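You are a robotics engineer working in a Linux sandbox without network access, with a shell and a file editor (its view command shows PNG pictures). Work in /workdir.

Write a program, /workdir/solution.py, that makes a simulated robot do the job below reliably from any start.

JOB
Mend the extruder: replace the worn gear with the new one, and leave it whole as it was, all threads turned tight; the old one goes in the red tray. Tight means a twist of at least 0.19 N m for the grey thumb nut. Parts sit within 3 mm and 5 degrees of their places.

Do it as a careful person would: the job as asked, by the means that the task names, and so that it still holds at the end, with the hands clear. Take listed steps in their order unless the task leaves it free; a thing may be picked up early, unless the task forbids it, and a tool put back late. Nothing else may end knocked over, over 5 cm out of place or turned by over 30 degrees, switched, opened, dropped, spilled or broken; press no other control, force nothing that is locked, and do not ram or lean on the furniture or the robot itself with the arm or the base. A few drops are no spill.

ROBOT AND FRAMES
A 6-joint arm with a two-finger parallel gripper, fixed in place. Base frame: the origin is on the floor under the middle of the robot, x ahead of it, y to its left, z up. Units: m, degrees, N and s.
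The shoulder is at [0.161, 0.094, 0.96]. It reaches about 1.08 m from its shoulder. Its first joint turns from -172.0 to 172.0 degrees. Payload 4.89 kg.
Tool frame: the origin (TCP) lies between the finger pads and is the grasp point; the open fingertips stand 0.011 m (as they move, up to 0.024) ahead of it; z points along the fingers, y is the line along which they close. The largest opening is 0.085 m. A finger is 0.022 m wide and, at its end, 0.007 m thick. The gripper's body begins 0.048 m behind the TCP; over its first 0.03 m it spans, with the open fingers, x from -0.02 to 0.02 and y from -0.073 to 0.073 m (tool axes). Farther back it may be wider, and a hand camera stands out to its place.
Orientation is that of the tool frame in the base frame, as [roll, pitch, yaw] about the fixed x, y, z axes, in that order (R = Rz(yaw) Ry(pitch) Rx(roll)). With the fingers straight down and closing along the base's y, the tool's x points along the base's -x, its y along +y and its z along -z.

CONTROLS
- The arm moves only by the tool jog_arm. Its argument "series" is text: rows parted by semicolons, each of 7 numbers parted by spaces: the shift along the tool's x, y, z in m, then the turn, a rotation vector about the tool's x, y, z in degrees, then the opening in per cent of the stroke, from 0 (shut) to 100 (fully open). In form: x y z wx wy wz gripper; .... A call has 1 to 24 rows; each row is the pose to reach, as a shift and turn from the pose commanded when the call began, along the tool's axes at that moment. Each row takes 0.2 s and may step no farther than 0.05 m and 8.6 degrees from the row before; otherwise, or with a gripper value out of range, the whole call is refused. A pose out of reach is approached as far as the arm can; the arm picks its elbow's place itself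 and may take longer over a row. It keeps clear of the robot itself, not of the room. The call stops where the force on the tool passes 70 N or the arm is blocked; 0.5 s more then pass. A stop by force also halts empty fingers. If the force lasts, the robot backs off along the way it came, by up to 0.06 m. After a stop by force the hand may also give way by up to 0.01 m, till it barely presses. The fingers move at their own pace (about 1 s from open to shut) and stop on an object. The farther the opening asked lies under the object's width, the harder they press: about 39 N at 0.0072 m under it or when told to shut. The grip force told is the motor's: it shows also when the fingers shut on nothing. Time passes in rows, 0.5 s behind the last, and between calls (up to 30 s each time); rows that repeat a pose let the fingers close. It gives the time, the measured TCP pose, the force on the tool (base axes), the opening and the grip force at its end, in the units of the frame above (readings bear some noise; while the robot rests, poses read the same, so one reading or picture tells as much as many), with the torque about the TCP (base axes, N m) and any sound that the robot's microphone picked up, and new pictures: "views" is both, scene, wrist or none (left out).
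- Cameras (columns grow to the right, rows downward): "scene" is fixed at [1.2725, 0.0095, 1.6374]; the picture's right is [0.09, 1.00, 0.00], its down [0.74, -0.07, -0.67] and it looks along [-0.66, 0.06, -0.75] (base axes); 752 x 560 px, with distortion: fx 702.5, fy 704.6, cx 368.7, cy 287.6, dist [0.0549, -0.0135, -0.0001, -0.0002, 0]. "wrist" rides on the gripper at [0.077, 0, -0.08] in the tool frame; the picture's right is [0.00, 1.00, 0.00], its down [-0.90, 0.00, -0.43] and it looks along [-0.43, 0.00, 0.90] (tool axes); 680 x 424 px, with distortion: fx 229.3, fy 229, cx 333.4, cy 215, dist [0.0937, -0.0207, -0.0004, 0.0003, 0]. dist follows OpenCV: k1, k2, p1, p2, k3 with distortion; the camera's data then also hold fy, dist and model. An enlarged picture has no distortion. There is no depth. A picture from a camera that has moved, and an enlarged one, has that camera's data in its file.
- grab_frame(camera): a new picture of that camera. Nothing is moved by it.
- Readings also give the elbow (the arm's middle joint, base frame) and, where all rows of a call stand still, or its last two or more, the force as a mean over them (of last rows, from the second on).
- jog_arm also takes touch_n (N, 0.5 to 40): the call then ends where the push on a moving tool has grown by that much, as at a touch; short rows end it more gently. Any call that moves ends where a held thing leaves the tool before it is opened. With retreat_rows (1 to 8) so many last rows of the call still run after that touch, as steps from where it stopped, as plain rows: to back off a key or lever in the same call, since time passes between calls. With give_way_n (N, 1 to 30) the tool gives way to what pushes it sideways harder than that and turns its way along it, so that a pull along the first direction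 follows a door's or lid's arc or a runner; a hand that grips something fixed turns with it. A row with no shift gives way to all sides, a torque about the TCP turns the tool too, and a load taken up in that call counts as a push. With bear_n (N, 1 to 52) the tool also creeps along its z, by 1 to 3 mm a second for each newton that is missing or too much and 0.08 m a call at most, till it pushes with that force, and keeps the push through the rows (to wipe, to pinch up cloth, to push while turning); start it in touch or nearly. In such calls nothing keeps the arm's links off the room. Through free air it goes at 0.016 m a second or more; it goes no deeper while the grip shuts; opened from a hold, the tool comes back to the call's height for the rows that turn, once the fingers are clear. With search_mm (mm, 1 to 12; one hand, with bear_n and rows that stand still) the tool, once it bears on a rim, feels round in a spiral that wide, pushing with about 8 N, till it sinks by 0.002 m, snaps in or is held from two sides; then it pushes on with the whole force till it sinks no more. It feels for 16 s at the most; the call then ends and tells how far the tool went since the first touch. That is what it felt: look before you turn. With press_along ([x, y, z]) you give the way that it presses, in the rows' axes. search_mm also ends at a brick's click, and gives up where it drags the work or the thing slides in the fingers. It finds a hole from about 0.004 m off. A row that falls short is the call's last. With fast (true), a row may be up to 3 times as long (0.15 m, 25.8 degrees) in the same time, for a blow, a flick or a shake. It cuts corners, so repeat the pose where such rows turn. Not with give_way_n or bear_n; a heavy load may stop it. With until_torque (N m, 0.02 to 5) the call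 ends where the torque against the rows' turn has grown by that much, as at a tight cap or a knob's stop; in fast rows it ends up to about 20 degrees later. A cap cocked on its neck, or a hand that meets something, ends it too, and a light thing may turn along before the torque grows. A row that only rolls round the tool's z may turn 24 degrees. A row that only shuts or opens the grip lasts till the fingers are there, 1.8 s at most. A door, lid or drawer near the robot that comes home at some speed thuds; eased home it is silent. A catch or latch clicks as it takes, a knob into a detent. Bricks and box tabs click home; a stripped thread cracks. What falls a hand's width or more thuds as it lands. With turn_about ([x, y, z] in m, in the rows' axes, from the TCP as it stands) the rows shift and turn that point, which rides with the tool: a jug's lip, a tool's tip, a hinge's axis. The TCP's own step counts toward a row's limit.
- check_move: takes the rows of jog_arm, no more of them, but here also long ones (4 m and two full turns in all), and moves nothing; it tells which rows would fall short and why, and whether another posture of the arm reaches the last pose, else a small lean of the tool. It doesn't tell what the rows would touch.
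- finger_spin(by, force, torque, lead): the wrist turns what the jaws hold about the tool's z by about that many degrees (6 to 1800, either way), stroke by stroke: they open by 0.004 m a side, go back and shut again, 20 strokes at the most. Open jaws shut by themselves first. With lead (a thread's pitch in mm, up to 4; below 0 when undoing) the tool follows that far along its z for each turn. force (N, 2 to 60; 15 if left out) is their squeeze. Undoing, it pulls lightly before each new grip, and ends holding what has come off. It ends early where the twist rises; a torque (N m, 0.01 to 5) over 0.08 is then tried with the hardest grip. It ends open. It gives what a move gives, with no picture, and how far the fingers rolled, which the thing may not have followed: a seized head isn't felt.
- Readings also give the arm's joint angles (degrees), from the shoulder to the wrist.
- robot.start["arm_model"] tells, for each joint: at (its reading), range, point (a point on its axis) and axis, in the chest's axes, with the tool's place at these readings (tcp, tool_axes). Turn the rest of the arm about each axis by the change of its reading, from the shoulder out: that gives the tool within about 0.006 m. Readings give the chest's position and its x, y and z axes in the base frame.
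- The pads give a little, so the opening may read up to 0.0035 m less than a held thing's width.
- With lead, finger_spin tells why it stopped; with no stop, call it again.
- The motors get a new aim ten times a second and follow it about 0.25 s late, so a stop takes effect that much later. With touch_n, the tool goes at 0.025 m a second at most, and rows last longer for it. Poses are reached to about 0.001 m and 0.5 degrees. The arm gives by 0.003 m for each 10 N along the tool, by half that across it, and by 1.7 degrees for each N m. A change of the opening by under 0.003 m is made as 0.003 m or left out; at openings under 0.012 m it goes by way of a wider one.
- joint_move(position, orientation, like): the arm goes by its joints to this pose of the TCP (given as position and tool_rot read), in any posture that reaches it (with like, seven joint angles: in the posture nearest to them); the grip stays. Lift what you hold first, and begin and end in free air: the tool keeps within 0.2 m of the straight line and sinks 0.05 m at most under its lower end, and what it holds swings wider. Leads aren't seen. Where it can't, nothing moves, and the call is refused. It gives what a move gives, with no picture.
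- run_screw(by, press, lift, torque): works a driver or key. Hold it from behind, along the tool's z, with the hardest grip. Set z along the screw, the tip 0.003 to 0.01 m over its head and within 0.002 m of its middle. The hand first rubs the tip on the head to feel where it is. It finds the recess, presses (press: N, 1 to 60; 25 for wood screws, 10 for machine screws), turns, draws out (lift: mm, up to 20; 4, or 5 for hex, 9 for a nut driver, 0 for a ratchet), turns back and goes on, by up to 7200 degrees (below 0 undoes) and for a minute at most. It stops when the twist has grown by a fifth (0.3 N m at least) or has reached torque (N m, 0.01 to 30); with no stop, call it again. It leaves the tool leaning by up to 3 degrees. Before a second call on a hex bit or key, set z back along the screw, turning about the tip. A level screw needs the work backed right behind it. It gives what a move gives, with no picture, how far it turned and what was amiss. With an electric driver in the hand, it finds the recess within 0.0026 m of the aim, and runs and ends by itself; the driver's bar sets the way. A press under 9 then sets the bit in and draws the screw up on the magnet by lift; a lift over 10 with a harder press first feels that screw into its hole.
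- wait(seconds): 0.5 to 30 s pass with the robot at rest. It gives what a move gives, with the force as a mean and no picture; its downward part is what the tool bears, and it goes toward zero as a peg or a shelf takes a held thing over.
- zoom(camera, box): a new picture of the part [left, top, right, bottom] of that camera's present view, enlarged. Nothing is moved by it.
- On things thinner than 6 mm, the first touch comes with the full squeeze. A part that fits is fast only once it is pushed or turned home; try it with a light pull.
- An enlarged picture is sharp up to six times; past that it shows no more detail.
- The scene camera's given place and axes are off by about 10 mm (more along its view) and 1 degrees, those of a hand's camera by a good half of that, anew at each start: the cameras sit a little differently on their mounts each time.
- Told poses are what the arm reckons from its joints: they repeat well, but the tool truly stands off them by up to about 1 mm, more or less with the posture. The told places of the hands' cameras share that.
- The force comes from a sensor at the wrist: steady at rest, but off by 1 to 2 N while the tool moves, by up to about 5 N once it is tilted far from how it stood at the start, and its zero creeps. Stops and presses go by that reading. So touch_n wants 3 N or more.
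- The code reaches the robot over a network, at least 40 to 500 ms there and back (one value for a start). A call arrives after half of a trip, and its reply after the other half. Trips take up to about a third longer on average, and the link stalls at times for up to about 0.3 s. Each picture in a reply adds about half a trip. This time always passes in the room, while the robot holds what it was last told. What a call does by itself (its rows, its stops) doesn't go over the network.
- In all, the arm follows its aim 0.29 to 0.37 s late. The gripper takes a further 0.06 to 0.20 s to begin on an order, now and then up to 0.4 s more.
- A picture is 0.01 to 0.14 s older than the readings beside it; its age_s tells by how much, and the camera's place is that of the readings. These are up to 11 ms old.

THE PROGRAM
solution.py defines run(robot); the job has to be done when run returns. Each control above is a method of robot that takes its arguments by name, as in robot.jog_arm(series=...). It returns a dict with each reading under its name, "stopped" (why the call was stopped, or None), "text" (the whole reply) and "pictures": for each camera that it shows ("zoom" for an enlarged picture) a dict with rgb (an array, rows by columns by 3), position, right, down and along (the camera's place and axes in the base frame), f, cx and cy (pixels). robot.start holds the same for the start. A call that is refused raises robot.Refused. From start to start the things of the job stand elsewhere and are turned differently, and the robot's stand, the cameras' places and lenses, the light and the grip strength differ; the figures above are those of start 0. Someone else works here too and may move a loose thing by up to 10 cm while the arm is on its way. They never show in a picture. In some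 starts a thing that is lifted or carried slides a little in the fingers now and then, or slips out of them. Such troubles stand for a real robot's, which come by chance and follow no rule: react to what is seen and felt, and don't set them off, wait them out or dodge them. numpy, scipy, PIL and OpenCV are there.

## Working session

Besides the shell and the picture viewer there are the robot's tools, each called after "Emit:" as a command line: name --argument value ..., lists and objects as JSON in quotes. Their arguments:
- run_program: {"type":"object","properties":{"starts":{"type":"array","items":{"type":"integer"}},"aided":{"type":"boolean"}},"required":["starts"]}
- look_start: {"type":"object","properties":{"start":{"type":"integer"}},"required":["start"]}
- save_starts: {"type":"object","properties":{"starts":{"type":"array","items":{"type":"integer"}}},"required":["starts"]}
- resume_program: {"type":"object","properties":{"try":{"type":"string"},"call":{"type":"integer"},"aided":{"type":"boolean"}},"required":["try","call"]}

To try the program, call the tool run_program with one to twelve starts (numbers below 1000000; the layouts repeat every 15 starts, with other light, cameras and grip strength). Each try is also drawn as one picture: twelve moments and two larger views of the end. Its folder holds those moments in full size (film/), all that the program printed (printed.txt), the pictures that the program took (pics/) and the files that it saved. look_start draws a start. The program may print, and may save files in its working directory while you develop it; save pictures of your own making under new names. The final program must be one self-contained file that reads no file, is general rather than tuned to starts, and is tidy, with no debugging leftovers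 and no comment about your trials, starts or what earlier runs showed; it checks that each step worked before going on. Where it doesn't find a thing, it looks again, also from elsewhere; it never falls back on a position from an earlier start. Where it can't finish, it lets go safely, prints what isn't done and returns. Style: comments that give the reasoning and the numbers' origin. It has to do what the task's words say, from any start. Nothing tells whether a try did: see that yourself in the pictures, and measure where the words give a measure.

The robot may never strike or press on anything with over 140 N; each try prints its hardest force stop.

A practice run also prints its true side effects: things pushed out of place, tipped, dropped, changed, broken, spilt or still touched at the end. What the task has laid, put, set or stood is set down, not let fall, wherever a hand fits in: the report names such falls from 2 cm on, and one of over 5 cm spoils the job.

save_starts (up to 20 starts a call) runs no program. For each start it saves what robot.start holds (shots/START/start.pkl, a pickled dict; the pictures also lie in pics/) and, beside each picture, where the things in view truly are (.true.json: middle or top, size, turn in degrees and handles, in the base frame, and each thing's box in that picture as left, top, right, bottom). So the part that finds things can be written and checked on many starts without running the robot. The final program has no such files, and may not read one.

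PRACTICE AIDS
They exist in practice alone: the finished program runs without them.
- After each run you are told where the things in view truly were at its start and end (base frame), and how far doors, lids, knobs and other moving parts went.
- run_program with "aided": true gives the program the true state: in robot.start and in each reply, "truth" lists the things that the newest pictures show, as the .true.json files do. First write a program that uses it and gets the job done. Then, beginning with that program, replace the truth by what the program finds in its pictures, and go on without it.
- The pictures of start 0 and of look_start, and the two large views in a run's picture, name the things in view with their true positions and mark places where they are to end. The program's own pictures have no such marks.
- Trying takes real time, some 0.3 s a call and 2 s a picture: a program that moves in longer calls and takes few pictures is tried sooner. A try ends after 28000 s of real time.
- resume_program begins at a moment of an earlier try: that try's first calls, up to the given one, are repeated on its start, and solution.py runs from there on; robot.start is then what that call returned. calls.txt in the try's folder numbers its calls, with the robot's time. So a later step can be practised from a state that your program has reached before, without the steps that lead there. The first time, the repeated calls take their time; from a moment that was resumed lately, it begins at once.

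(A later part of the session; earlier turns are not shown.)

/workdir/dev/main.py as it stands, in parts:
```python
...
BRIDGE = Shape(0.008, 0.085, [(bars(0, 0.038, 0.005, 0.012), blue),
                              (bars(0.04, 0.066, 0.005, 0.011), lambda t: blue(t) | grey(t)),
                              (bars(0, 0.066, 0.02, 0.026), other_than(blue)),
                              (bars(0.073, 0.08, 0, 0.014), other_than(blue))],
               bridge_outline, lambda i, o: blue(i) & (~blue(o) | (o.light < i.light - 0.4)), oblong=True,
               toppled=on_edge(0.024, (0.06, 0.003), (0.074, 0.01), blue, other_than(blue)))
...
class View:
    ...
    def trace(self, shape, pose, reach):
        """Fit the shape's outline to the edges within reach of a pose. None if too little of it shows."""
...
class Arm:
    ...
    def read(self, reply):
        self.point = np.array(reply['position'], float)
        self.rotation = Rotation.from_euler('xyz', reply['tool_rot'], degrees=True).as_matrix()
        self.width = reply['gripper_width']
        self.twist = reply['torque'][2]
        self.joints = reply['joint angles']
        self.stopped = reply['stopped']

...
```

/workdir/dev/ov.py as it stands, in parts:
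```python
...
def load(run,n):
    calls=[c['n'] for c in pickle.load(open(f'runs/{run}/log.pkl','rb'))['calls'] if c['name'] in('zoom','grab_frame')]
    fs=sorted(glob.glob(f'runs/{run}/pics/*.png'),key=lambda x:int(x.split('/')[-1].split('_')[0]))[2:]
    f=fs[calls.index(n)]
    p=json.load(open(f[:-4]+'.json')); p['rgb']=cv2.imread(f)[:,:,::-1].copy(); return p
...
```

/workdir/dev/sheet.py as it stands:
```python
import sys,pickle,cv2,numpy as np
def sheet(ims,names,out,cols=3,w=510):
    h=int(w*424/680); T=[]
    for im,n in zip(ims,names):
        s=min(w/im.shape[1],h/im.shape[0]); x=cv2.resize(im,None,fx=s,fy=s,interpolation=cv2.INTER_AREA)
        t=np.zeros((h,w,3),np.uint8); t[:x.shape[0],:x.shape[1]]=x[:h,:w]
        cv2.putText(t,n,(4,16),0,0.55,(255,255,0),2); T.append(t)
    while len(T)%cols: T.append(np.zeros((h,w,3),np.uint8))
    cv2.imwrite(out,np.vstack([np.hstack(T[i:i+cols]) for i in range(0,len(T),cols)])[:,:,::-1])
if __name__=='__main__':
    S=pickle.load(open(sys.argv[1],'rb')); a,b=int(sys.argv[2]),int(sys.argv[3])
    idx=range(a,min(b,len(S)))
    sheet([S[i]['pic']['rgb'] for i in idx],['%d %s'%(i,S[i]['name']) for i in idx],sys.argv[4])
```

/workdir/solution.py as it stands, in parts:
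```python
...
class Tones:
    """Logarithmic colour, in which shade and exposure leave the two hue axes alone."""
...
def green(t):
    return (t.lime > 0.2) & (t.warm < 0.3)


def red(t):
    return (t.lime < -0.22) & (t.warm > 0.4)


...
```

View /workdir/runs/047_start1504/film.png

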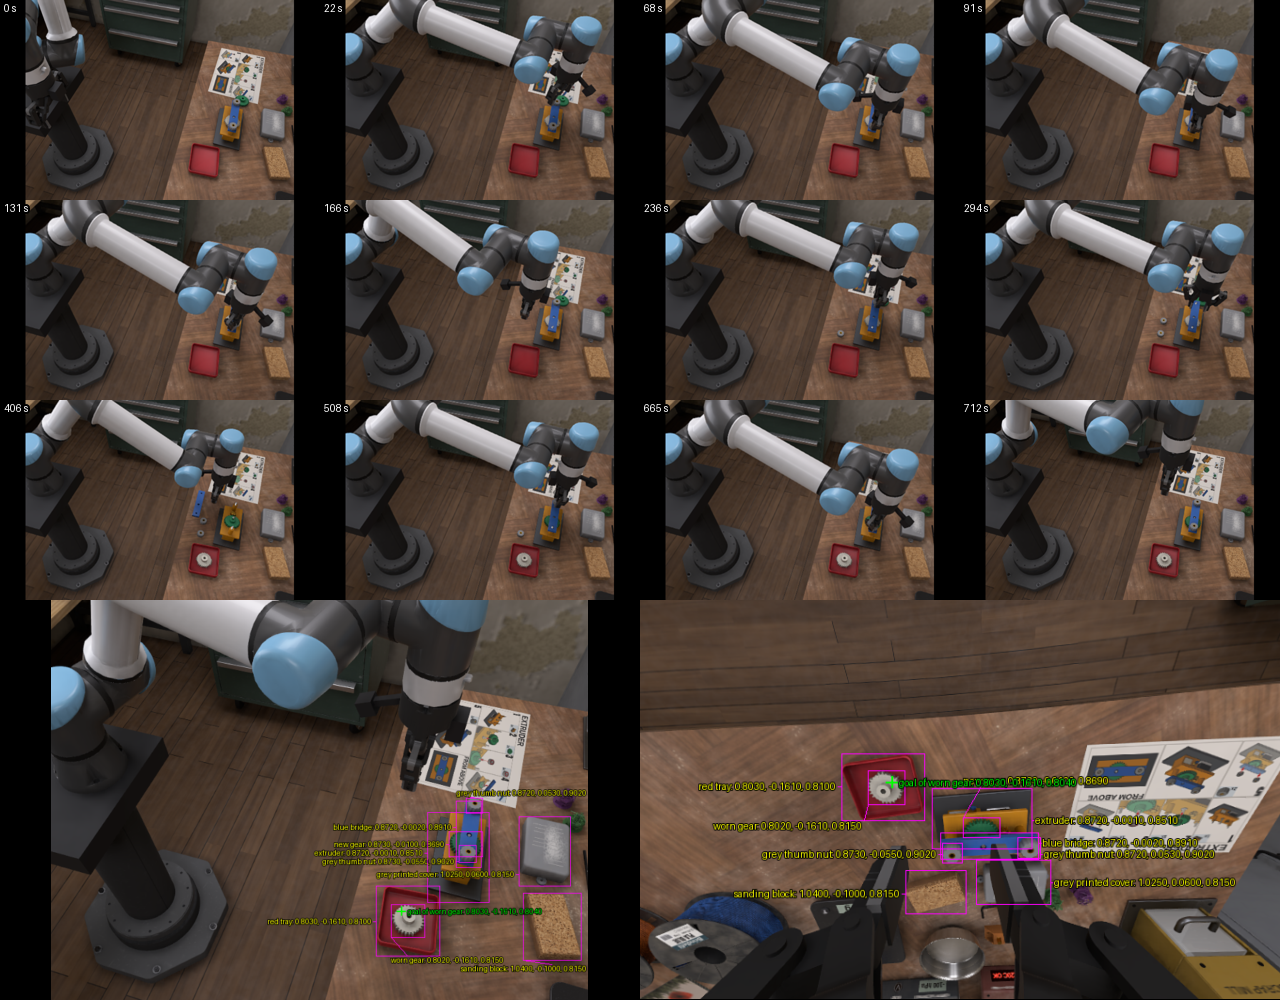

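Emit:
run_program --starts '[1508,1509,1510,1511,1512,1513,1514]' --aided false

```text
start 1508: the program ran to its end; ended at 691 s after 392 calls; force stops 0; side effects: none; picture: runs/048_start1508/film.png
truly, at the start (base frame, m): new gear middle [0.746, -0.226, 0.811], turned -55.0 degrees; blue bridge middle [0.82, -0.05, 0.891], turned -90.0 degrees; grey thumb nut middle [0.82, 0.004, 0.902], turned -90.0 degrees; grey thumb nut middle [0.82, -0.104, 0.902], turned -90.0 degrees; worn gear middle [0.82, -0.058, 0.869], turned -90.0 degrees; tray top [0.79, -0.345, 0.804], turned -90.0 degrees; extruder middle [0.82, -0.05, 0.851], turned -90.0 degrees; red tray middle [0.79, -0.345, 0.81], turned -90.0 degrees
truly, at the end (base frame, m): new gear middle [0.823, -0.059, 0.869], turned -36.0 degrees; blue bridge middle [0.822, -0.051, 0.891], turned -89.0 degrees; grey thumb nut middle [0.821, 0.003, 0.902], turned 42.0 degrees; grey thumb nut middle [0.823, -0.105, 0.902], turned 62.0 degrees; worn gear middle [0.789, -0.345, 0.815], turned -85.0 degrees; tray top [0.79, -0.345, 0.804], turned -90.0 degrees; extruder middle [0.822, -0.051, 0.851], turned -89.0 degrees; red tray middle [0.79, -0.345, 0.81], turned -90.0 degrees; grey printed cover middle [0.975, 0.01, 0.815], turned -90.0 degrees; sanding block middle [0.99, -0.15, 0.815], turned -75.0 degrees; extruder leaflet middle [0.783, 0.232, 0.8], turned -93.0 degrees
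truly, parts that move: brass insert of the orange mount slides from 0 (shut) to 10 (open) mm: 0 at the start, 0 to 0 on the way, 0 at the end; brass insert of the blue mount slides from 0 (shut) to 10 (open) mm: 0 at the start, 0 to 0 on the way, 0 at the end; kitchen scale tare button slides from 0 (shut) to 2 (open) mm: -0 at the start, -0 to -0 on the way, -0 at the end
second thumb nut: tight at 0.39 N m
first thumb nut: tight at 0.36 N m
The new gear is in, both nuts are tight and the worn gear lies in the tray.

start 1509: the program ran to its end; ended at 787 s after 391 calls; force stops 0; side effects: none; picture: runs/048_start1509/film.png
truly, at the start (base frame, m): new gear middle [0.819, -0.116, 0.811], turned -86.0 degrees; blue bridge middle [0.92, 0.05, 0.891], turned -90.0 degrees; grey thumb nut middle [0.92, 0.104, 0.902], turned -90.0 degrees; grey thumb nut middle [0.92, -0.004, 0.902], turned -90.0 degrees; worn gear middle [0.92, 0.042, 0.869], turned -90.0 degrees; tray top [0.978, -0.181, 0.804], turned 180.0 degrees
truly, at the end (base frame, m): new gear middle [0.922, 0.041, 0.869], turned -76.0 degrees; blue bridge middle [0.921, 0.05, 0.891], turned -89.0 degrees; grey thumb nut middle [0.92, 0.103, 0.902], turned 65.0 degrees; grey thumb nut middle [0.922, -0.005, 0.902], turned 60.0 degrees; worn gear middle [0.977, -0.181, 0.815], turned -86.0 degrees; tray top [0.978, -0.181, 0.804], turned 180.0 degrees; extruder middle [0.921, 0.049, 0.851], turned -89.0 degrees; red tray middle [0.978, -0.181, 0.81], turned 180.0 degrees; grey printed cover middle [1.075, 0.11, 0.815], turned -90.0 degrees; sanding block middle [1.09, -0.05, 0.815], turned -75.0 degrees
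truly, parts that move: brass insert of the orange mount slides from 0 (shut) to 10 (open) mm: 0 at the start, 0 to 0 on the way, 0 at the end; kitchen scale tare button slides from 0 (shut) to 2 (open) mm: -0 at the start, -0 to -0 on the way, -0 at the end
second thumb nut: tight at 0.38 N m
first thumb nut: tight at 0.35 N m
The new gear is in, both nuts are tight and the worn gear lies in the tray.

start 1510: the program ran to its end; ended at 913 s after 417 calls; force stops 0; side effects: none; picture: runs/048_start1510/film.png
truly, at the start (base frame, m): new gear middle [0.903, -0.194, 0.811], turned -96.0 degrees; blue bridge middle [0.82, 0.05, 0.891], turned -90.0 degrees; grey thumb nut middle [0.82, 0.104, 0.902], turned -90.0 degrees; grey thumb nut middle [0.82, -0.004, 0.902], turned -90.0 degrees; worn gear middle [0.82, 0.042, 0.869], turned -90.0 degrees; tray top [0.758, -0.119, 0.804], turned 151.0 degrees
truly, at the end (base frame, m): new gear middle [0.821, 0.042, 0.869], turned -77.0 degrees; blue bridge middle [0.821, 0.051, 0.891], turned -90.0 degrees; grey thumb nut middle [0.82, 0.104, 0.902], turned 47.0 degrees; grey thumb nut middle [0.821, -0.004, 0.902], turned 46.0 degrees; worn gear middle [0.756, -0.119, 0.815], turned -85.0 degrees; tray top [0.758, -0.119, 0.804], turned 151.0 degrees; extruder middle [0.821, 0.05, 0.851], turned -90.0 degrees; red tray middle [0.758, -0.119, 0.81], turned 151.0 degrees; grey printed cover middle [0.975, 0.11, 0.815], turned -90.0 degrees; sanding block middle [0.99, -0.05, 0.815], turned -75.0 degrees
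truly, parts that move: brass insert of the orange mount slides from 0 (shut) to 10 (open) mm: 0 at the start, 0 to 0 on the way, 0 at the end; kitchen scale tare button slides from 0 (shut) to 2 (open) mm: -0 at the start, -0 to -0 on the way, -0 at the end
second thumb nut: it is not where it was
second thumb nut: tight at 0.32 N m
first thumb nut: tight at 0.38 N m
The new gear is in, both nuts are tight and the worn gear lies in the tray.

start 1511: the program ran to its end; ended at 917 s after 452 calls; force stops 0; side effects: none; picture: runs/048_start1511/film.png
truly, at the start (base frame, m): new gear middle [0.701, -0.126, 0.811], turned 30.0 degrees; blue bridge middle [0.77, 0.05, 0.891], turned -90.0 degrees; grey thumb nut middle [0.77, 0.104, 0.902], turned -90.0 degrees; grey thumb nut middle [0.77, -0.004, 0.902], turned -90.0 degrees; worn gear middle [0.77, 0.042, 0.869], turned -90.0 degrees; tray top [0.74, -0.245, 0.804], turned -90.0 degrees
truly, at the end (base frame, m): new gear middle [0.771, 0.042, 0.869], turned 43.0 degrees; ball bearing middle [0.771, 0.042, 0.884], turned -92.0 degrees; blue bridge middle [0.77, 0.05, 0.891], turned -89.0 degrees; grey thumb nut middle [0.77, 0.104, 0.902], turned 19.0 degrees; grey thumb nut middle [0.772, -0.004, 0.902], turned 44.0 degrees; worn gear middle [0.744, -0.24, 0.815], turned -94.0 degrees; tray top [0.74, -0.245, 0.804], turned -90.0 degrees; extruder middle [0.771, 0.05, 0.851], turned -89.0 degrees; red tray middle [0.74, -0.245, 0.81], turned -90.0 degrees; grey printed cover middle [0.925, 0.11, 0.815], turned -90.0 degrees; sanding block middle [0.94, -0.05, 0.815], turned -75.0 degrees
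truly, parts that move: brass insert of the orange mount slides from 0 (shut) to 10 (open) mm: 0 at the start, 0 to 0 on the way, 0 at the end; brass insert of the blue mount slides from 0 (shut) to 10 (open) mm: 0 at the start, 0 to 0 on the way, 0 at the end; kitchen scale tare button slides from 0 (shut) to 2 (open) mm: -0 at the start, -0 to -0 on the way, -0 at the end
bridge: it is not where it was
second thumb nut: it slipped out of the fingers
second thumb nut: tight at 0.33 N m
first thumb nut: tight at 0.35 N m
The new gear is in, both nuts are tight and the worn gear lies in the tray.

start 1512: the program ran to its end; ended at 879 s after 407 calls; force stops 0; side effects: none; picture: runs/048_start1512/film.png
truly, at the start (base frame, m): new gear middle [0.85, -0.146, 0.811], turned -144.0 degrees; ball bearing middle [0.82, -0.008, 0.884], turned -90.0 degrees; blue bridge middle [0.82, 0.0, 0.891], turned -90.0 degrees; grey thumb nut middle [0.82, 0.054, 0.902], turned -90.0 degrees; grey thumb nut middle [0.82, -0.054, 0.902], turned -90.0 degrees; worn gear middle [0.82, -0.008, 0.869], turned -90.0 degrees; tray top [0.79, -0.295, 0.804], turned -90.0 degrees; extruder middle [0.82, 0.0, 0.851], turned -90.0 degrees
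truly, at the end (base frame, m): new gear middle [0.822, -0.009, 0.869], turned 166.0 degrees; ball bearing middle [0.822, -0.009, 0.884], turned -75.0 degrees; blue bridge middle [0.822, -0.001, 0.891], turned -90.0 degrees; grey thumb nut middle [0.821, 0.054, 0.902], turned 65.0 degrees; grey thumb nut middle [0.822, -0.054, 0.902], turned 63.0 degrees; worn gear middle [0.794, -0.3, 0.815], turned -97.0 degrees; tray top [0.79, -0.295, 0.804], turned -90.0 degrees; extruder middle [0.822, 0.0, 0.851], turned -90.0 degrees; red tray middle [0.79, -0.295, 0.81], turned -90.0 degrees; grey printed cover middle [0.975, 0.06, 0.815], turned -90.0 degrees; sanding block middle [0.99, -0.1, 0.815], turned -75.0 degrees
truly, parts that move: brass insert of the orange mount slides from 0 (shut) to 10 (open) mm: 0 at the start, 0 to 0 on the way, 0 at the end; kitchen scale tare button slides from 0 (shut) to 2 (open) mm: -0 at the start, -0 to -0 on the way, -0 at the end; brass insert of the blue mount slides from 0 (shut) to 10 (open) mm: 0 at the start, 0 to 0 on the way, 0 at the end
second thumb nut: tight at 0.45 N m
first thumb nut: tight at 0.36 N m
The new gear is in, both nuts are tight and the worn gear lies in the tray.

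start 1513: the program ran to its end; ended at 801 s after 401 calls; force stops 0; side effects: none; picture: runs/048_start1513/film.png
truly, at the start (base frame, m): new gear middle [0.88, -0.158, 0.811], turned -90.0 degrees; ball bearing middle [0.92, -0.008, 0.884], turned -90.0 degrees; blue bridge middle [0.92, 0.0, 0.891], turned -90.0 degrees; grey thumb nut middle [0.92, 0.054, 0.902], turned -90.0 degrees; grey thumb nut middle [0.92, -0.054, 0.902], turned -90.0 degrees; worn gear middle [0.92, -0.008, 0.869], turned -90.0 degrees; tray top [0.957, -0.265, 0.804], turned -3.0 degrees; extruder middle [0.92, 0.0, 0.851], turned -90.0 degrees
truly, at the end (base frame, m): new gear middle [0.921, -0.009, 0.869], turned -78.0 degrees; blue bridge middle [0.921, 0.0, 0.891], turned -89.0 degrees; grey thumb nut middle [0.92, 0.054, 0.902], turned 45.0 degrees; grey thumb nut middle [0.922, -0.054, 0.902], turned 44.0 degrees; worn gear middle [0.954, -0.265, 0.815], turned -92.0 degrees; tray top [0.957, -0.265, 0.804], turned -3.0 degrees; extruder middle [0.921, 0.0, 0.851], turned -89.0 degrees; red tray middle [0.957, -0.265, 0.81], turned -3.0 degrees; grey printed cover middle [1.075, 0.06, 0.815], turned -90.0 degrees; sanding block middle [1.09, -0.1, 0.815], turned -75.0 degrees; extruder leaflet middle [0.896, 0.267, 0.8], turned -94.0 degrees
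truly, parts that move: brass insert of the orange mount slides from 0 (shut) to 10 (open) mm: 0 at the start, 0 to 0 on the way, 0 at the end; kitchen scale tare button slides from 0 (shut) to 2 (open) mm: -0 at the start, -0 to -0 on the way, -0 at the end
bridge: it slipped out of the fingers
second thumb nut: tight at 0.34 N m
first thumb nut: tight at 0.41 N m
The new gear is in, both nuts are tight and the worn gear lies in the tray.

start 1514: the program ran to its end; ended at 760 s after 399 calls; force stops 0; side effects: none; picture: runs/048_start1514/film.png
truly, at the start (base frame, m): new gear middle [0.866, -0.075, 0.811], turned 104.0 degrees; blue bridge middle [0.82, 0.1, 0.891], turned -90.0 degrees; grey thumb nut middle [0.82, 0.154, 0.902], turned -90.0 degrees; grey thumb nut middle [0.82, 0.046, 0.902], turned -90.0 degrees; worn gear middle [0.82, 0.092, 0.869], turned -90.0 degrees; tray top [0.79, -0.195, 0.804], turned -90.0 degrees; red tray middle [0.79, -0.195, 0.81], turned -90.0 degrees
truly, at the end (base frame, m): new gear middle [0.82, 0.092, 0.869], turned 112.0 degrees; blue bridge middle [0.819, 0.1, 0.891], turned -89.0 degrees; grey thumb nut middle [0.819, 0.154, 0.902], turned 43.0 degrees; grey thumb nut middle [0.82, 0.046, 0.902], turned 41.0 degrees; worn gear middle [0.789, -0.196, 0.815], turned -90.0 degrees; tray top [0.79, -0.195, 0.804], turned -90.0 degrees; extruder middle [0.819, 0.1, 0.851], turned -89.0 degrees; red tray middle [0.79, -0.195, 0.81], turned -90.0 degrees; sanding block middle [0.99, 0.0, 0.815], turned -75.0 degrees; grey printed cover middle [0.975, 0.16, 0.815], turned -90.0 degrees
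truly, parts that move: brass insert of the orange mount slides from 0 (shut) to 10 (open) mm: 0 at the start, 0 to 0 on the way, 0 at the end; brass insert of the blue mount slides from 0 (shut) to 10 (open) mm: 0 at the start, 0 to 0 on the way, 0 at the end; kitchen scale tare button slides from 0 (shut) to 2 (open) mm: -0 at the start, -0 to -0 on the way, -0 at the end
second thumb nut: tight at 0.36 N m
first thumb nut: tight at 0.37 N m
The new gear is in, both nuts are tight and the worn gear lies in the tray.
```

```bash
cd /workdir && ls runs/048_start1513/film | head -20; grep -n "close_look bridge" -A1 runs/046_start370/trace.txt | grep -o "pic#[0-9]*" | tr '\n' ' '; python3 - <<'EOF'
import sys; sys.path.insert(0,'dev')
from ov import *
import re
T=open('runs/046_start370/trace.txt').read()
n1=int(re.findall(r'trace BRIDGE .* pic#(\d+)',T.split('carry_out fit bridge')[1].split('DROP')[0])[1])
n2=int(re.findall(r'trace BRIDGE .* pic#(\d+)',T.split('DROP fit bridge')[1])[1])
ims=[load('046_start370',n)['rgb'] for n in (n1,n2)]; names=['370 before the fall','370 upside down']
for r in ('048_start1511','048_start1513'):
    fs=sorted(glob.glob(f'runs/{r}/pics/*.png'),key=lambda x:int(x.split('/')[-1].split('_')[0]))
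    ims.append(cv2.imread(fs[-1])[:,:,::-1].copy()); names.append(r+' last look')
sheet(ims,names,'pics/a.png',cols=2,w=680)
EOF
```

```text
00_0s.png
01_38s.png
02_67s.png
03_105s.png
04_150s.png
05_189s.png
06_268s.png
07_333s.png
08_463s.png
09_640s.png
10_713s.png
11_801s.png
pic#462 pic#466 pic#482 pic#490 pic#494 
```

View /workdir/pics/a.png

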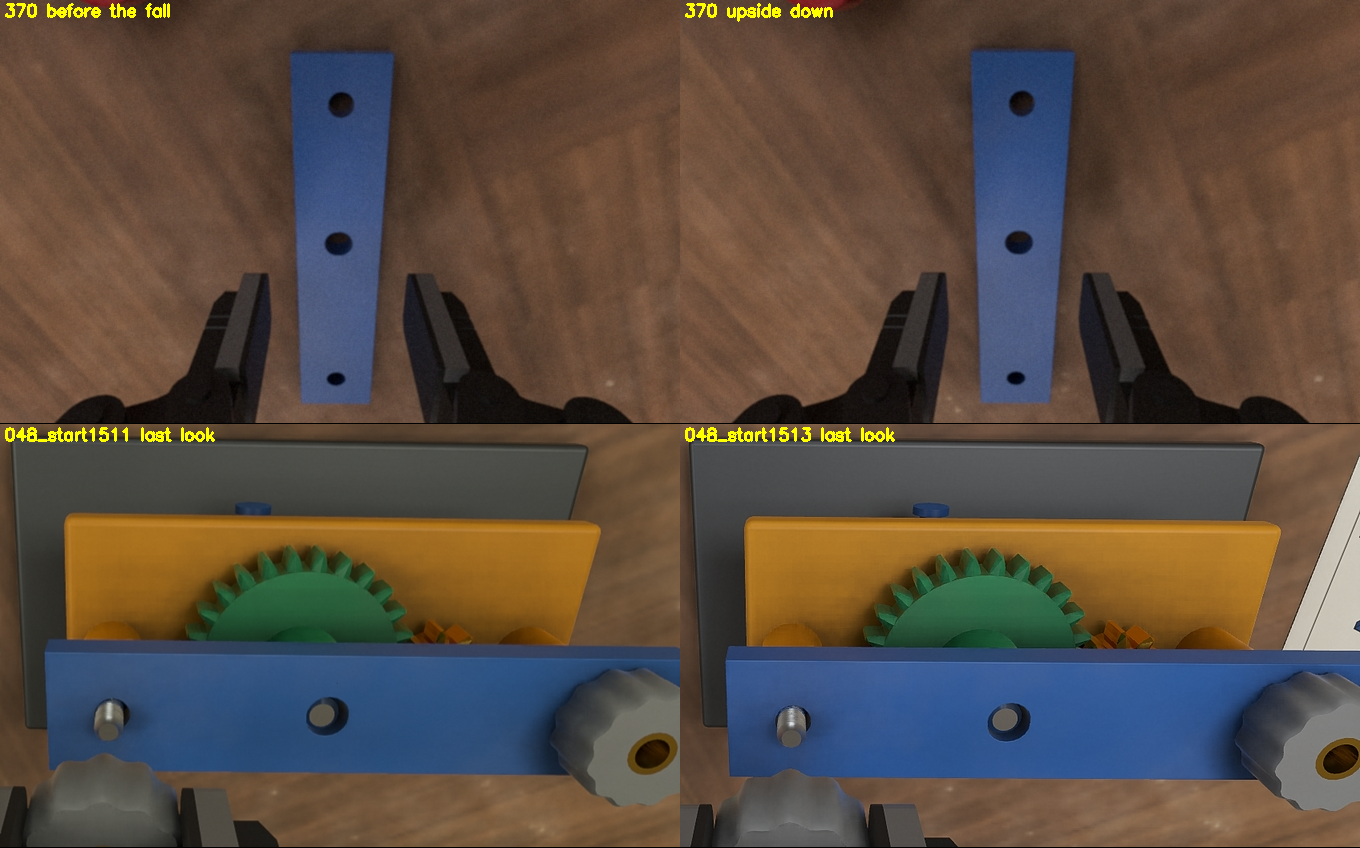

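View /workdir/runs/048_start1513/film.png

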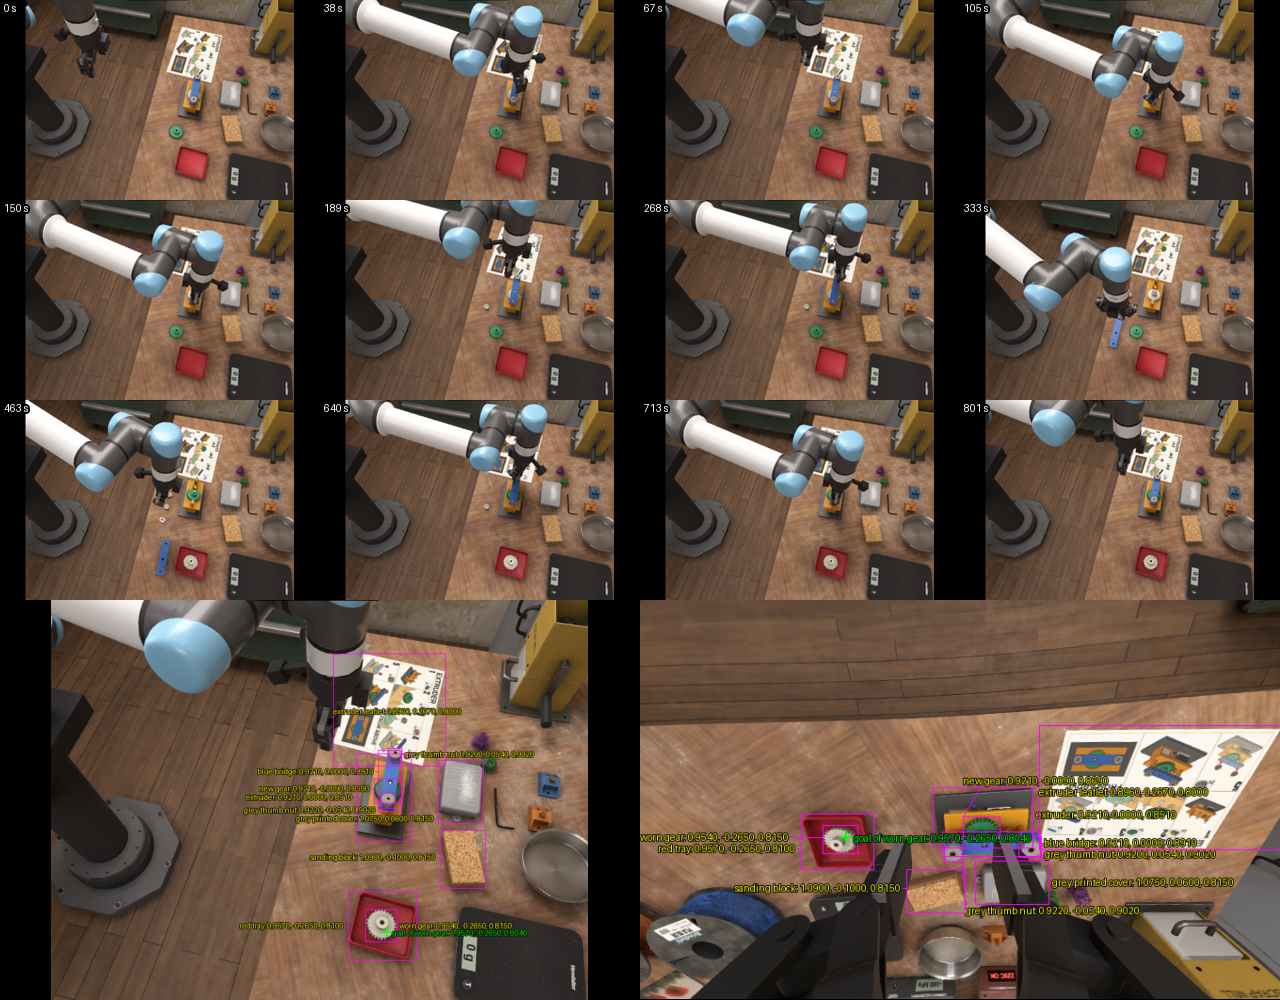

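Emit:
run_program --starts '[77001,77002,77003,77004,77005,77006,77007,77008,77009,77010]' --aided false

```text
start 77001: the program ran to its end; ended at 755 s after 394 calls; force stops 0; side effects: none; picture: runs/049_start77001/film.png
truly, at the start (base frame, m): new gear middle [0.764, -0.165, 0.811], turned -117.0 degrees; blue bridge middle [0.82, 0.0, 0.891], turned -90.0 degrees; grey thumb nut middle [0.82, 0.054, 0.902], turned -90.0 degrees; grey thumb nut middle [0.82, -0.054, 0.902], turned -90.0 degrees; worn gear middle [0.82, -0.008, 0.869], turned -90.0 degrees; tray top [0.79, -0.295, 0.804], turned -90.0 degrees; extruder middle [0.82, 0.0, 0.851], turned -90.0 degrees
truly, at the end (base frame, m): new gear middle [0.821, -0.008, 0.869], turned -104.0 degrees; blue bridge middle [0.821, 0.001, 0.891], turned -90.0 degrees; grey thumb nut middle [0.821, 0.054, 0.902], turned 49.0 degrees; grey thumb nut middle [0.821, -0.054, 0.902], turned 45.0 degrees; worn gear middle [0.79, -0.296, 0.815], turned -97.0 degrees; tray top [0.79, -0.295, 0.804], turned -90.0 degrees; extruder middle [0.821, 0.0, 0.851], turned -90.0 degrees; red tray middle [0.79, -0.295, 0.81], turned -90.0 degrees; grey printed cover middle [0.975, 0.06, 0.815], turned -90.0 degrees; sanding block middle [0.99, -0.1, 0.815], turned -75.0 degrees; extruder leaflet middle [0.78, 0.279, 0.8], turned -94.0 degrees
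truly, parts that move: brass insert of the orange mount slides from 0 (shut) to 10 (open) mm: 0 at the start, 0 to 0 on the way, 0 at the end; brass insert of the blue mount slides from 0 (shut) to 10 (open) mm: 0 at the start, 0 to 0 on the way, 0 at the end; kitchen scale tare button slides from 0 (shut) to 2 (open) mm: -0 at the start, -0 to -0 on the way, -0 at the end
second thumb nut: tight at 0.35 N m
first thumb nut: tight at 0.39 N m
The new gear is in, both nuts are tight and the worn gear lies in the tray.

start 77002: the program ran to its end; ended at 709 s after 392 calls; force stops 0; side effects: none; picture: runs/049_start77002/film.png
truly, at the start (base frame, m): new gear middle [0.95, -0.254, 0.811], turned 155.0 degrees; ball bearing middle [0.87, 0.042, 0.884], turned -90.0 degrees; blue bridge middle [0.87, 0.05, 0.891], turned -90.0 degrees; grey thumb nut middle [0.87, 0.104, 0.902], turned -90.0 degrees; grey thumb nut middle [0.87, -0.004, 0.902], turned -90.0 degrees; worn gear middle [0.87, 0.042, 0.869], turned -90.0 degrees; tray top [0.819, -0.14, 0.804], turned -99.0 degrees
truly, at the end (base frame, m): new gear middle [0.871, 0.041, 0.869], turned 176.0 degrees; blue bridge middle [0.871, 0.05, 0.891], turned -90.0 degrees; grey thumb nut middle [0.871, 0.104, 0.902], turned 43.0 degrees; grey thumb nut middle [0.871, -0.004, 0.902], turned 41.0 degrees; worn gear middle [0.818, -0.141, 0.815], turned -85.0 degrees; tray top [0.819, -0.14, 0.804], turned -99.0 degrees; extruder middle [0.871, 0.05, 0.851], turned -90.0 degrees; red tray middle [0.819, -0.14, 0.81], turned -99.0 degrees; grey printed cover middle [1.025, 0.11, 0.815], turned -90.0 degrees; sanding block middle [1.04, -0.05, 0.815], turned -75.0 degrees
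truly, parts that move: brass insert of the orange mount slides from 0 (shut) to 10 (open) mm: 0 at the start, 0 to 0 on the way, 0 at the end; kitchen scale tare button slides from 0 (shut) to 2 (open) mm: -0 at the start, -0 to -0 on the way, -0 at the end
second thumb nut: tight at 0.30 N m
first thumb nut: tight at 0.38 N m
The new gear is in, both nuts are tight and the worn gear lies in the tray.

start 77003: the program ran to its end; ended at 756 s after 451 calls; force stops 0; side effects: none; picture: runs/049_start77003/film.png
truly, at the start (base frame, m): new gear middle [0.746, -0.226, 0.811], turned -55.0 degrees; blue bridge middle [0.82, -0.05, 0.891], turned -90.0 degrees; grey thumb nut middle [0.82, 0.004, 0.902], turned -90.0 degrees; grey thumb nut middle [0.82, -0.104, 0.902], turned -90.0 degrees; worn gear middle [0.82, -0.058, 0.869], turned -90.0 degrees; tray top [0.79, -0.345, 0.804], turned -90.0 degrees
truly, at the end (base frame, m): new gear middle [0.823, -0.058, 0.869], turned -36.0 degrees; blue bridge middle [0.823, -0.05, 0.891], turned -90.0 degrees; grey thumb nut middle [0.822, 0.004, 0.902], turned 44.0 degrees; grey thumb nut middle [0.823, -0.104, 0.902], turned 43.0 degrees; worn gear middle [0.795, -0.35, 0.815], turned -85.0 degrees; tray top [0.79, -0.345, 0.804], turned -90.0 degrees; extruder middle [0.822, -0.05, 0.851], turned -89.0 degrees; red tray middle [0.79, -0.345, 0.81], turned -90.0 degrees; grey printed cover middle [0.975, 0.01, 0.815], turned -90.0 degrees; sanding block middle [0.99, -0.15, 0.815], turned -75.0 degrees; extruder leaflet middle [0.783, 0.232, 0.8], turned -93.0 degrees
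truly, parts that move: brass insert of the orange mount slides from 0 (shut) to 10 (open) mm: 0 at the start, 0 to 0 on the way, 0 at the end; kitchen scale tare button slides from 0 (shut) to 2 (open) mm: -0 at the start, -0 to -0 on the way, -0 at the end; brass insert of the blue mount slides from 0 (shut) to 10 (open) mm: 0 at the start, 0 to 0 on the way, 0 at the end
second thumb nut: tight at 0.37 N m
first thumb nut: tight at 0.31 N m
The new gear is in, both nuts are tight and the worn gear lies in the tray.

start 77004: the program ran to its end; ended at 736 s after 400 calls; force stops 0; side effects: none; picture: runs/049_start77004/film.png
truly, at the start (base frame, m): new gear middle [0.819, -0.116, 0.811], turned -86.0 degrees; blue bridge middle [0.92, 0.05, 0.891], turned -90.0 degrees; grey thumb nut middle [0.92, 0.104, 0.902], turned -90.0 degrees; grey thumb nut middle [0.92, -0.004, 0.902], turned -90.0 degrees; worn gear middle [0.92, 0.042, 0.869], turned -90.0 degrees; tray top [0.978, -0.181, 0.804], turned 180.0 degrees
truly, at the end (base frame, m): new gear middle [0.923, 0.041, 0.869], turned -76.0 degrees; ball bearing middle [0.923, 0.041, 0.884], turned -29.0 degrees; blue bridge middle [0.923, 0.049, 0.891], turned -89.0 degrees; grey thumb nut middle [0.922, 0.103, 0.902], turned 49.0 degrees; grey thumb nut middle [0.923, -0.005, 0.902], turned 45.0 degrees; worn gear middle [0.978, -0.181, 0.815], turned -86.0 degrees; tray top [0.978, -0.181, 0.804], turned 180.0 degrees; extruder middle [0.922, 0.049, 0.851], turned -89.0 degrees; red tray middle [0.978, -0.181, 0.81], turned 180.0 degrees; grey printed cover middle [1.075, 0.11, 0.815], turned -90.0 degrees; sanding block middle [1.09, -0.05, 0.815], turned -75.0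 degrees
truly, parts that move: brass insert of the orange mount slides from 0 (shut) to 10 (open) mm: 0 at the start, 0 to 0 on the way, 0 at the end; kitchen scale tare button slides from 0 (shut) to 2 (open) mm: -0 at the start, -0 to -0 on the way, -0 at the end
second thumb nut: tight at 0.31 N m
first thumb nut: tight at 0.36 N m
The new gear is in, both nuts are tight and the worn gear lies in the tray.

start 77005: the program ran to its end; ended at 785 s after 411 calls; force stops 0; side effects: none; picture: runs/049_start77005/film.png
truly, at the start (base frame, m): new gear middle [0.903, -0.194, 0.811], turned -96.0 degrees; blue bridge middle [0.82, 0.05, 0.891], turned -90.0 degrees; grey thumb nut middle [0.82, 0.104, 0.902], turned -90.0 degrees; grey thumb nut middle [0.82, -0.004, 0.902], turned -90.0 degrees; worn gear middle [0.82, 0.042, 0.869], turned -90.0 degrees; tray top [0.758, -0.119, 0.804], turned 151.0 degrees
truly, at the end (base frame, m): new gear middle [0.821, 0.042, 0.869], turned -77.0 degrees; blue bridge middle [0.821, 0.049, 0.891], turned -90.0 degrees; grey thumb nut middle [0.821, 0.104, 0.902], turned 40.0 degrees; grey thumb nut middle [0.821, -0.004, 0.902], turned 46.0 degrees; worn gear middle [0.757, -0.12, 0.815], turned -85.0 degrees; tray top [0.758, -0.119, 0.804], turned 151.0 degrees; extruder middle [0.821, 0.05, 0.851], turned -90.0 degrees; red tray middle [0.758, -0.119, 0.81], turned 151.0 degrees; grey printed cover middle [0.975, 0.11, 0.815], turned -90.0 degrees; sanding block middle [0.99, -0.05, 0.815], turned -75.0 degrees
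truly, parts that move: kitchen scale tare button slides from 0 (shut) to 2 (open) mm: -0 at the start, -0 to -0 on the way, -0 at the end; brass insert of the orange mount slides from 0 (shut) to 10 (open) mm: 0 at the start, 0 to 0 on the way, 0 at the end
second thumb nut: tight at 0.40 N m
first thumb nut: tight at 0.36 N m
The new gear is in, both nuts are tight and the worn gear lies in the tray.

start 77006: the program ran to its end; ended at 772 s after 414 calls; force stops 0; side effects: none; picture: runs/049_start77006/film.png
truly, at the start (base frame, m): new gear middle [0.701, -0.126, 0.811], turned 30.0 degrees; blue bridge middle [0.77, 0.05, 0.891], turned -90.0 degrees; grey thumb nut middle [0.77, 0.104, 0.902], turned -90.0 degrees; grey thumb nut middle [0.77, -0.004, 0.902], turned -90.0 degrees; worn gear middle [0.77, 0.042, 0.869], turned -90.0 degrees; tray top [0.74, -0.245, 0.804], turned -90.0 degrees
truly, at the end (base frame, m): new gear middle [0.77, 0.042, 0.869], turned 43.0 degrees; blue bridge middle [0.77, 0.05, 0.891], turned -89.0 degrees; grey thumb nut middle [0.77, 0.104, 0.902], turned 41.0 degrees; grey thumb nut middle [0.771, -0.004, 0.902], turned 25.0 degrees; worn gear middle [0.74, -0.245, 0.815], turned -95.0 degrees; tray top [0.74, -0.245, 0.804], turned -90.0 degrees; extruder middle [0.77, 0.05, 0.851], turned -90.0 degrees; red tray middle [0.74, -0.245, 0.81], turned -90.0 degrees; grey printed cover middle [0.925, 0.11, 0.815], turned -90.0 degrees; sanding block middle [0.94, -0.05, 0.815], turned -75.0 degrees
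truly, parts that move: kitchen scale tare button slides from 0 (shut) to 2 (open) mm: -0 at the start, -0 to -0 on the way, -0 at the end; brass insert of the blue mount slides from 0 (shut) to 10 (open) mm: 0 at the start, 0 to 0 on the way, 0 at the end; brass insert of the orange mount slides from 0 (shut) to 10 (open) mm: 0 at the start, 0 to 0 on the way, 0 at the end
second thumb nut: tight at 0.38 N m
first thumb nut: tight at 0.40 N m
The new gear is in, both nuts are tight and the worn gear lies in the tray.

start 77007: the program ran to its end; ended at 756 s after 410 calls; force stops 0; side effects: none; picture: runs/049_start77007/film.png
truly, at the start (base frame, m): new gear middle [0.85, -0.145, 0.811], turned -144.0 degrees; ball bearing middle [0.82, -0.008, 0.884], turned -90.0 degrees; blue bridge middle [0.82, 0.0, 0.891], turned -90.0 degrees; grey thumb nut middle [0.82, 0.054, 0.902], turned -90.0 degrees; grey thumb nut middle [0.82, -0.054, 0.902], turned -90.0 degrees; worn gear middle [0.82, -0.008, 0.869], turned -90.0 degrees; tray top [0.79, -0.295, 0.804], turned -90.0 degrees; extruder middle [0.82, 0.0, 0.851], turned -90.0 degrees
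truly, at the end (base frame, m): new gear middle [0.821, -0.008, 0.869], turned 176.0 degrees; ball bearing middle [0.821, -0.008, 0.884], turned -74.0 degrees; blue bridge middle [0.821, 0.001, 0.891], turned -90.0 degrees; grey thumb nut middle [0.82, 0.054, 0.902], turned 49.0 degrees; grey thumb nut middle [0.821, -0.054, 0.902], turned 47.0 degrees; worn gear middle [0.784, -0.29, 0.815], turned -97.0 degrees; tray top [0.79, -0.295, 0.804], turned -90.0 degrees; extruder middle [0.821, 0.0, 0.851], turned -89.0 degrees; red tray middle [0.79, -0.295, 0.81], turned -90.0 degrees; grey printed cover middle [0.975, 0.06, 0.815], turned -90.0 degrees; sanding block middle [0.99, -0.1, 0.815], turned -75.0 degrees
truly, parts that move: brass insert of the orange mount slides from 0 (shut) to 10 (open) mm: 0 at the start, 0 to 0 on the way, 0 at the end; kitchen scale tare button slides from 0 (shut) to 2 (open) mm: -0 at the start, -0 to -0 on the way, -0 at the end; brass insert of the blue mount slides from 0 (shut) to 10 (open) mm: 0 at the start, 0 to 0 on the way, 0 at the end
new gear: it has slid in the fingers
second thumb nut: tight at 0.36 N m
first thumb nut: tight at 0.34 N m
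The new gear is in, both nuts are tight and the worn gear lies in the tray.

start 77008: the program ran to its end; ended at 842 s after 495 calls; force stops 0; side effects: none; picture: runs/049_start77008/film.png
truly, at the start (base frame, m): new gear middle [0.88, -0.157, 0.811], turned -90.0 degrees; blue bridge middle [0.92, 0.0, 0.891], turned -90.0 degrees; grey thumb nut middle [0.92, 0.054, 0.902], turned -90.0 degrees; grey thumb nut middle [0.92, -0.054, 0.902], turned -90.0 degrees; worn gear middle [0.92, -0.008, 0.869], turned -90.0 degrees; tray top [0.957, -0.265, 0.804], turned -3.0 degrees
truly, at the end (base frame, m): new gear middle [0.922, -0.008, 0.869], turned -64.0 degrees; ball bearing middle [0.921, -0.008, 0.884], turned -90.0 degrees; blue bridge middle [0.922, -0.001, 0.891], turned -91.0 degrees; grey thumb nut middle [0.922, 0.054, 0.902], turned 44.0 degrees; grey thumb nut middle [0.921, -0.054, 0.902], turned 42.0 degrees; worn gear middle [0.96, -0.266, 0.815], turned -91.0 degrees; tray top [0.957, -0.265, 0.804], turned -3.0 degrees; extruder middle [0.921, 0.0, 0.851], turned -90.0 degrees; red tray middle [0.957, -0.265, 0.81], turned -3.0 degrees; grey printed cover middle [1.075, 0.06, 0.815], turned -90.0 degrees; sanding block middle [1.09, -0.1, 0.815], turned -75.0 degrees; extruder leaflet middle [0.896, 0.267, 0.8], turned -94.0 degrees
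truly, parts that move: kitchen scale tare button slides from 0 (shut) to 2 (open) mm: -0 at the start, -0 to -0 on the way, -0 at the end; brass insert of the orange mount slides from 0 (shut) to 10 (open) mm: 0 at the start, 0 to 0 on the way, 0 at the end
new gear: it is not where it was
new gear: the jaws did not close on it
new gear: it lay where the fingers do not fit
second thumb nut: tight at 0.38 N m
first thumb nut: tight at 0.35 N m
The new gear is in, both nuts are tight and the worn gear lies in the tray.

start 77009: the program ran to its end; ended at 746 s after 413 calls; force stops 0; side effects: none; picture: runs/049_start77009/film.png
truly, at the start (base frame, m): new gear middle [0.866, -0.075, 0.811], turned 104.0 degrees; blue bridge middle [0.82, 0.1, 0.891], turned -90.0 degrees; grey thumb nut middle [0.82, 0.154, 0.902], turned -90.0 degrees; grey thumb nut middle [0.82, 0.046, 0.902], turned -90.0 degrees; worn gear middle [0.82, 0.092, 0.869], turned -90.0 degrees; tray top [0.79, -0.195, 0.804], turned -90.0 degrees; extruder leaflet middle [0.797, 0.406, 0.8], turned -93.0 degrees
truly, at the end (base frame, m): new gear middle [0.819, 0.092, 0.869], turned 113.0 degrees; blue bridge middle [0.818, 0.1, 0.891], turned -90.0 degrees; grey thumb nut middle [0.819, 0.154, 0.902], turned 43.0 degrees; grey thumb nut middle [0.819, 0.046, 0.902], turned 43.0 degrees; worn gear middle [0.788, -0.195, 0.815], turned -90.0 degrees; tray top [0.79, -0.195, 0.804], turned -90.0 degrees; extruder middle [0.819, 0.1, 0.851], turned -90.0 degrees; red tray middle [0.79, -0.195, 0.81], turned -90.0 degrees; sanding block middle [0.99, 0.0, 0.815], turned -75.0 degrees; grey printed cover middle [0.975, 0.16, 0.815], turned -90.0 degrees
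truly, parts that move: brass insert of the orange mount slides from 0 (shut) to 10 (open) mm: 0 at the start, 0 to 0 on the way, 0 at the end; brass insert of the blue mount slides from 0 (shut) to 10 (open) mm: 0 at the start, 0 to 0 on the way, 0 at the end; kitchen scale tare button slides from 0 (shut) to 2 (open) mm: -0 at the start, -0 to -0 on the way, -0 at the end
second thumb nut: tight at 0.32 N m
first thumb nut: tight at 0.40 N m
The new gear is in, both nuts are tight and the worn gear lies in the tray.

start 77010: the program ran to its end; ended at 922 s after 431 calls; force stops 0; side effects: none; picture: runs/049_start77010/film.png
truly, at the start (base frame, m): new gear middle [0.785, -0.1, 0.811], turned -34.0 degrees; blue bridge middle [0.82, 0.05, 0.891], turned -90.0 degrees; grey thumb nut middle [0.82, 0.104, 0.902], turned -90.0 degrees; grey thumb nut middle [0.82, -0.004, 0.902], turned -90.0 degrees; worn gear middle [0.82, 0.042, 0.869], turned -90.0 degrees; tray top [0.79, -0.245, 0.804], turned -90.0 degrees; extruder middle [0.82, 0.05, 0.851], turned -90.0 degrees
truly, at the end (base frame, m): new gear middle [0.821, 0.043, 0.869], turned 4.0 degrees; blue bridge middle [0.82, 0.05, 0.891], turned -91.0 degrees; grey thumb nut middle [0.822, 0.104, 0.902], turned -7.0 degrees; grey thumb nut middle [0.82, -0.004, 0.902], turned 38.0 degrees; worn gear middle [0.795, -0.249, 0.815], turned -100.0 degrees; tray top [0.79, -0.245, 0.804], turned -90.0 degrees; extruder middle [0.821, 0.05, 0.851], turned -91.0 degrees; red tray middle [0.79, -0.245, 0.81], turned -90.0 degrees; grey printed cover middle [0.975, 0.11, 0.815], turned -90.0 degrees; sanding block middle [0.99, -0.05, 0.815], turned -75.0 degrees
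truly, parts that move: brass insert of the blue mount slides from 0 (shut) to 10 (open) mm: 0 at the start, 0 to 0 on the way, 0 at the end; kitchen scale tare button slides from 0 (shut) to 2 (open) mm: -0 at the start, -0 to -0 on the way, -0 at the end; brass insert of the orange mount slides from 0 (shut) to 10 (open) mm: 0 at the start, 0 to 0 on the way, 0 at the end
ball bearing: it slipped out of the fingers
second thumb nut: it slipped out of the fingers
second thumb nut: it lay where the fingers do not fit
second thumb nut: tight at 0.32 N m
first thumb nut: tight at 0.46 N m
The new gear is in, both nuts are tight and the worn gear lies in the tray.
```

```bash
cd /workdir && cat > dev/t_bearing.py <<'EOF'
import sys; sys.path.insert(0,'dev')
from ov import *
runs=sorted(glob.glob('runs/04[789]_start*'))
ims=[];names=[]
for r in runs:
    fs=sorted(glob.glob(r+'/pics/*.png'),key=lambda x:int(x.split('/')[-1].split('_')[0]))
    found=None
    for f in fs[::-1][:45]:
        p=json.load(open(f[:-4]+'.json')); rgb=cv2.imread(f)[:,:,::-1].copy()
        if 'zoom' not in f: continue
        t=Tones(cv2.GaussianBlur(rgb.astype(np.float32),(0,0),1))
        h,w=t.light.shape; c=(slice(h//4,3*h//4),slice(w//4,3*w//4))
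        if red(t)[c].mean()>0.03 and green(t).mean()>0.15: found=rgb; break
    ims.append(found if found is not None else np.zeros((424,680,3),np.uint8)); names.append(r.split('start')[1])
sheet(ims,names,'pics/a.png',cols=5,w=270)
EOF
python3 dev/t_bearing.py; md5sum solution.py runs/049_start77010/solution.py runs/047_start1500/solution.py; cat runs/04[789]_*/printed.txt | grep -o "tight at [0-9.]*" | sort | sed -n '1p;$p'; grep -H -v "tight" runs/04[789]_*/printed.txt | cut -c6-110
```

```text
5cf9c967ef2bb71fa1aaf4e567f0b400  solution.py
5cf9c967ef2bb71fa1aaf4e567f0b400  runs/049_start77010/solution.py
5cf9c967ef2bb71fa1aaf4e567f0b400  runs/047_start1500/solution.py
tight at 0.30
tight at 0.46
048_start1510/printed.txt:second thumb nut: it is not where it was
048_start1511/printed.txt:bridge: it is not where it was
048_start1511/printed.txt:second thumb nut: it slipped out of the fingers
048_start1513/printed.txt:bridge: it slipped out of the fingers
049_start77007/printed.txt:new gear: it has slid in the fingers
049_start77008/printed.txt:new gear: it is not where it was
049_start77008/printed.txt:new gear: the jaws did not close on it
049_start77008/printed.txt:new gear: it lay where the fingers do not fit
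049_start77010/printed.txt:ball bearing: it slipped out of the fingers
049_start77010/printed.txt:second thumb nut: it slipped out of the fingers
049_start77010/printed.txt:second thumb nut: it lay where the fingers do not fit
```

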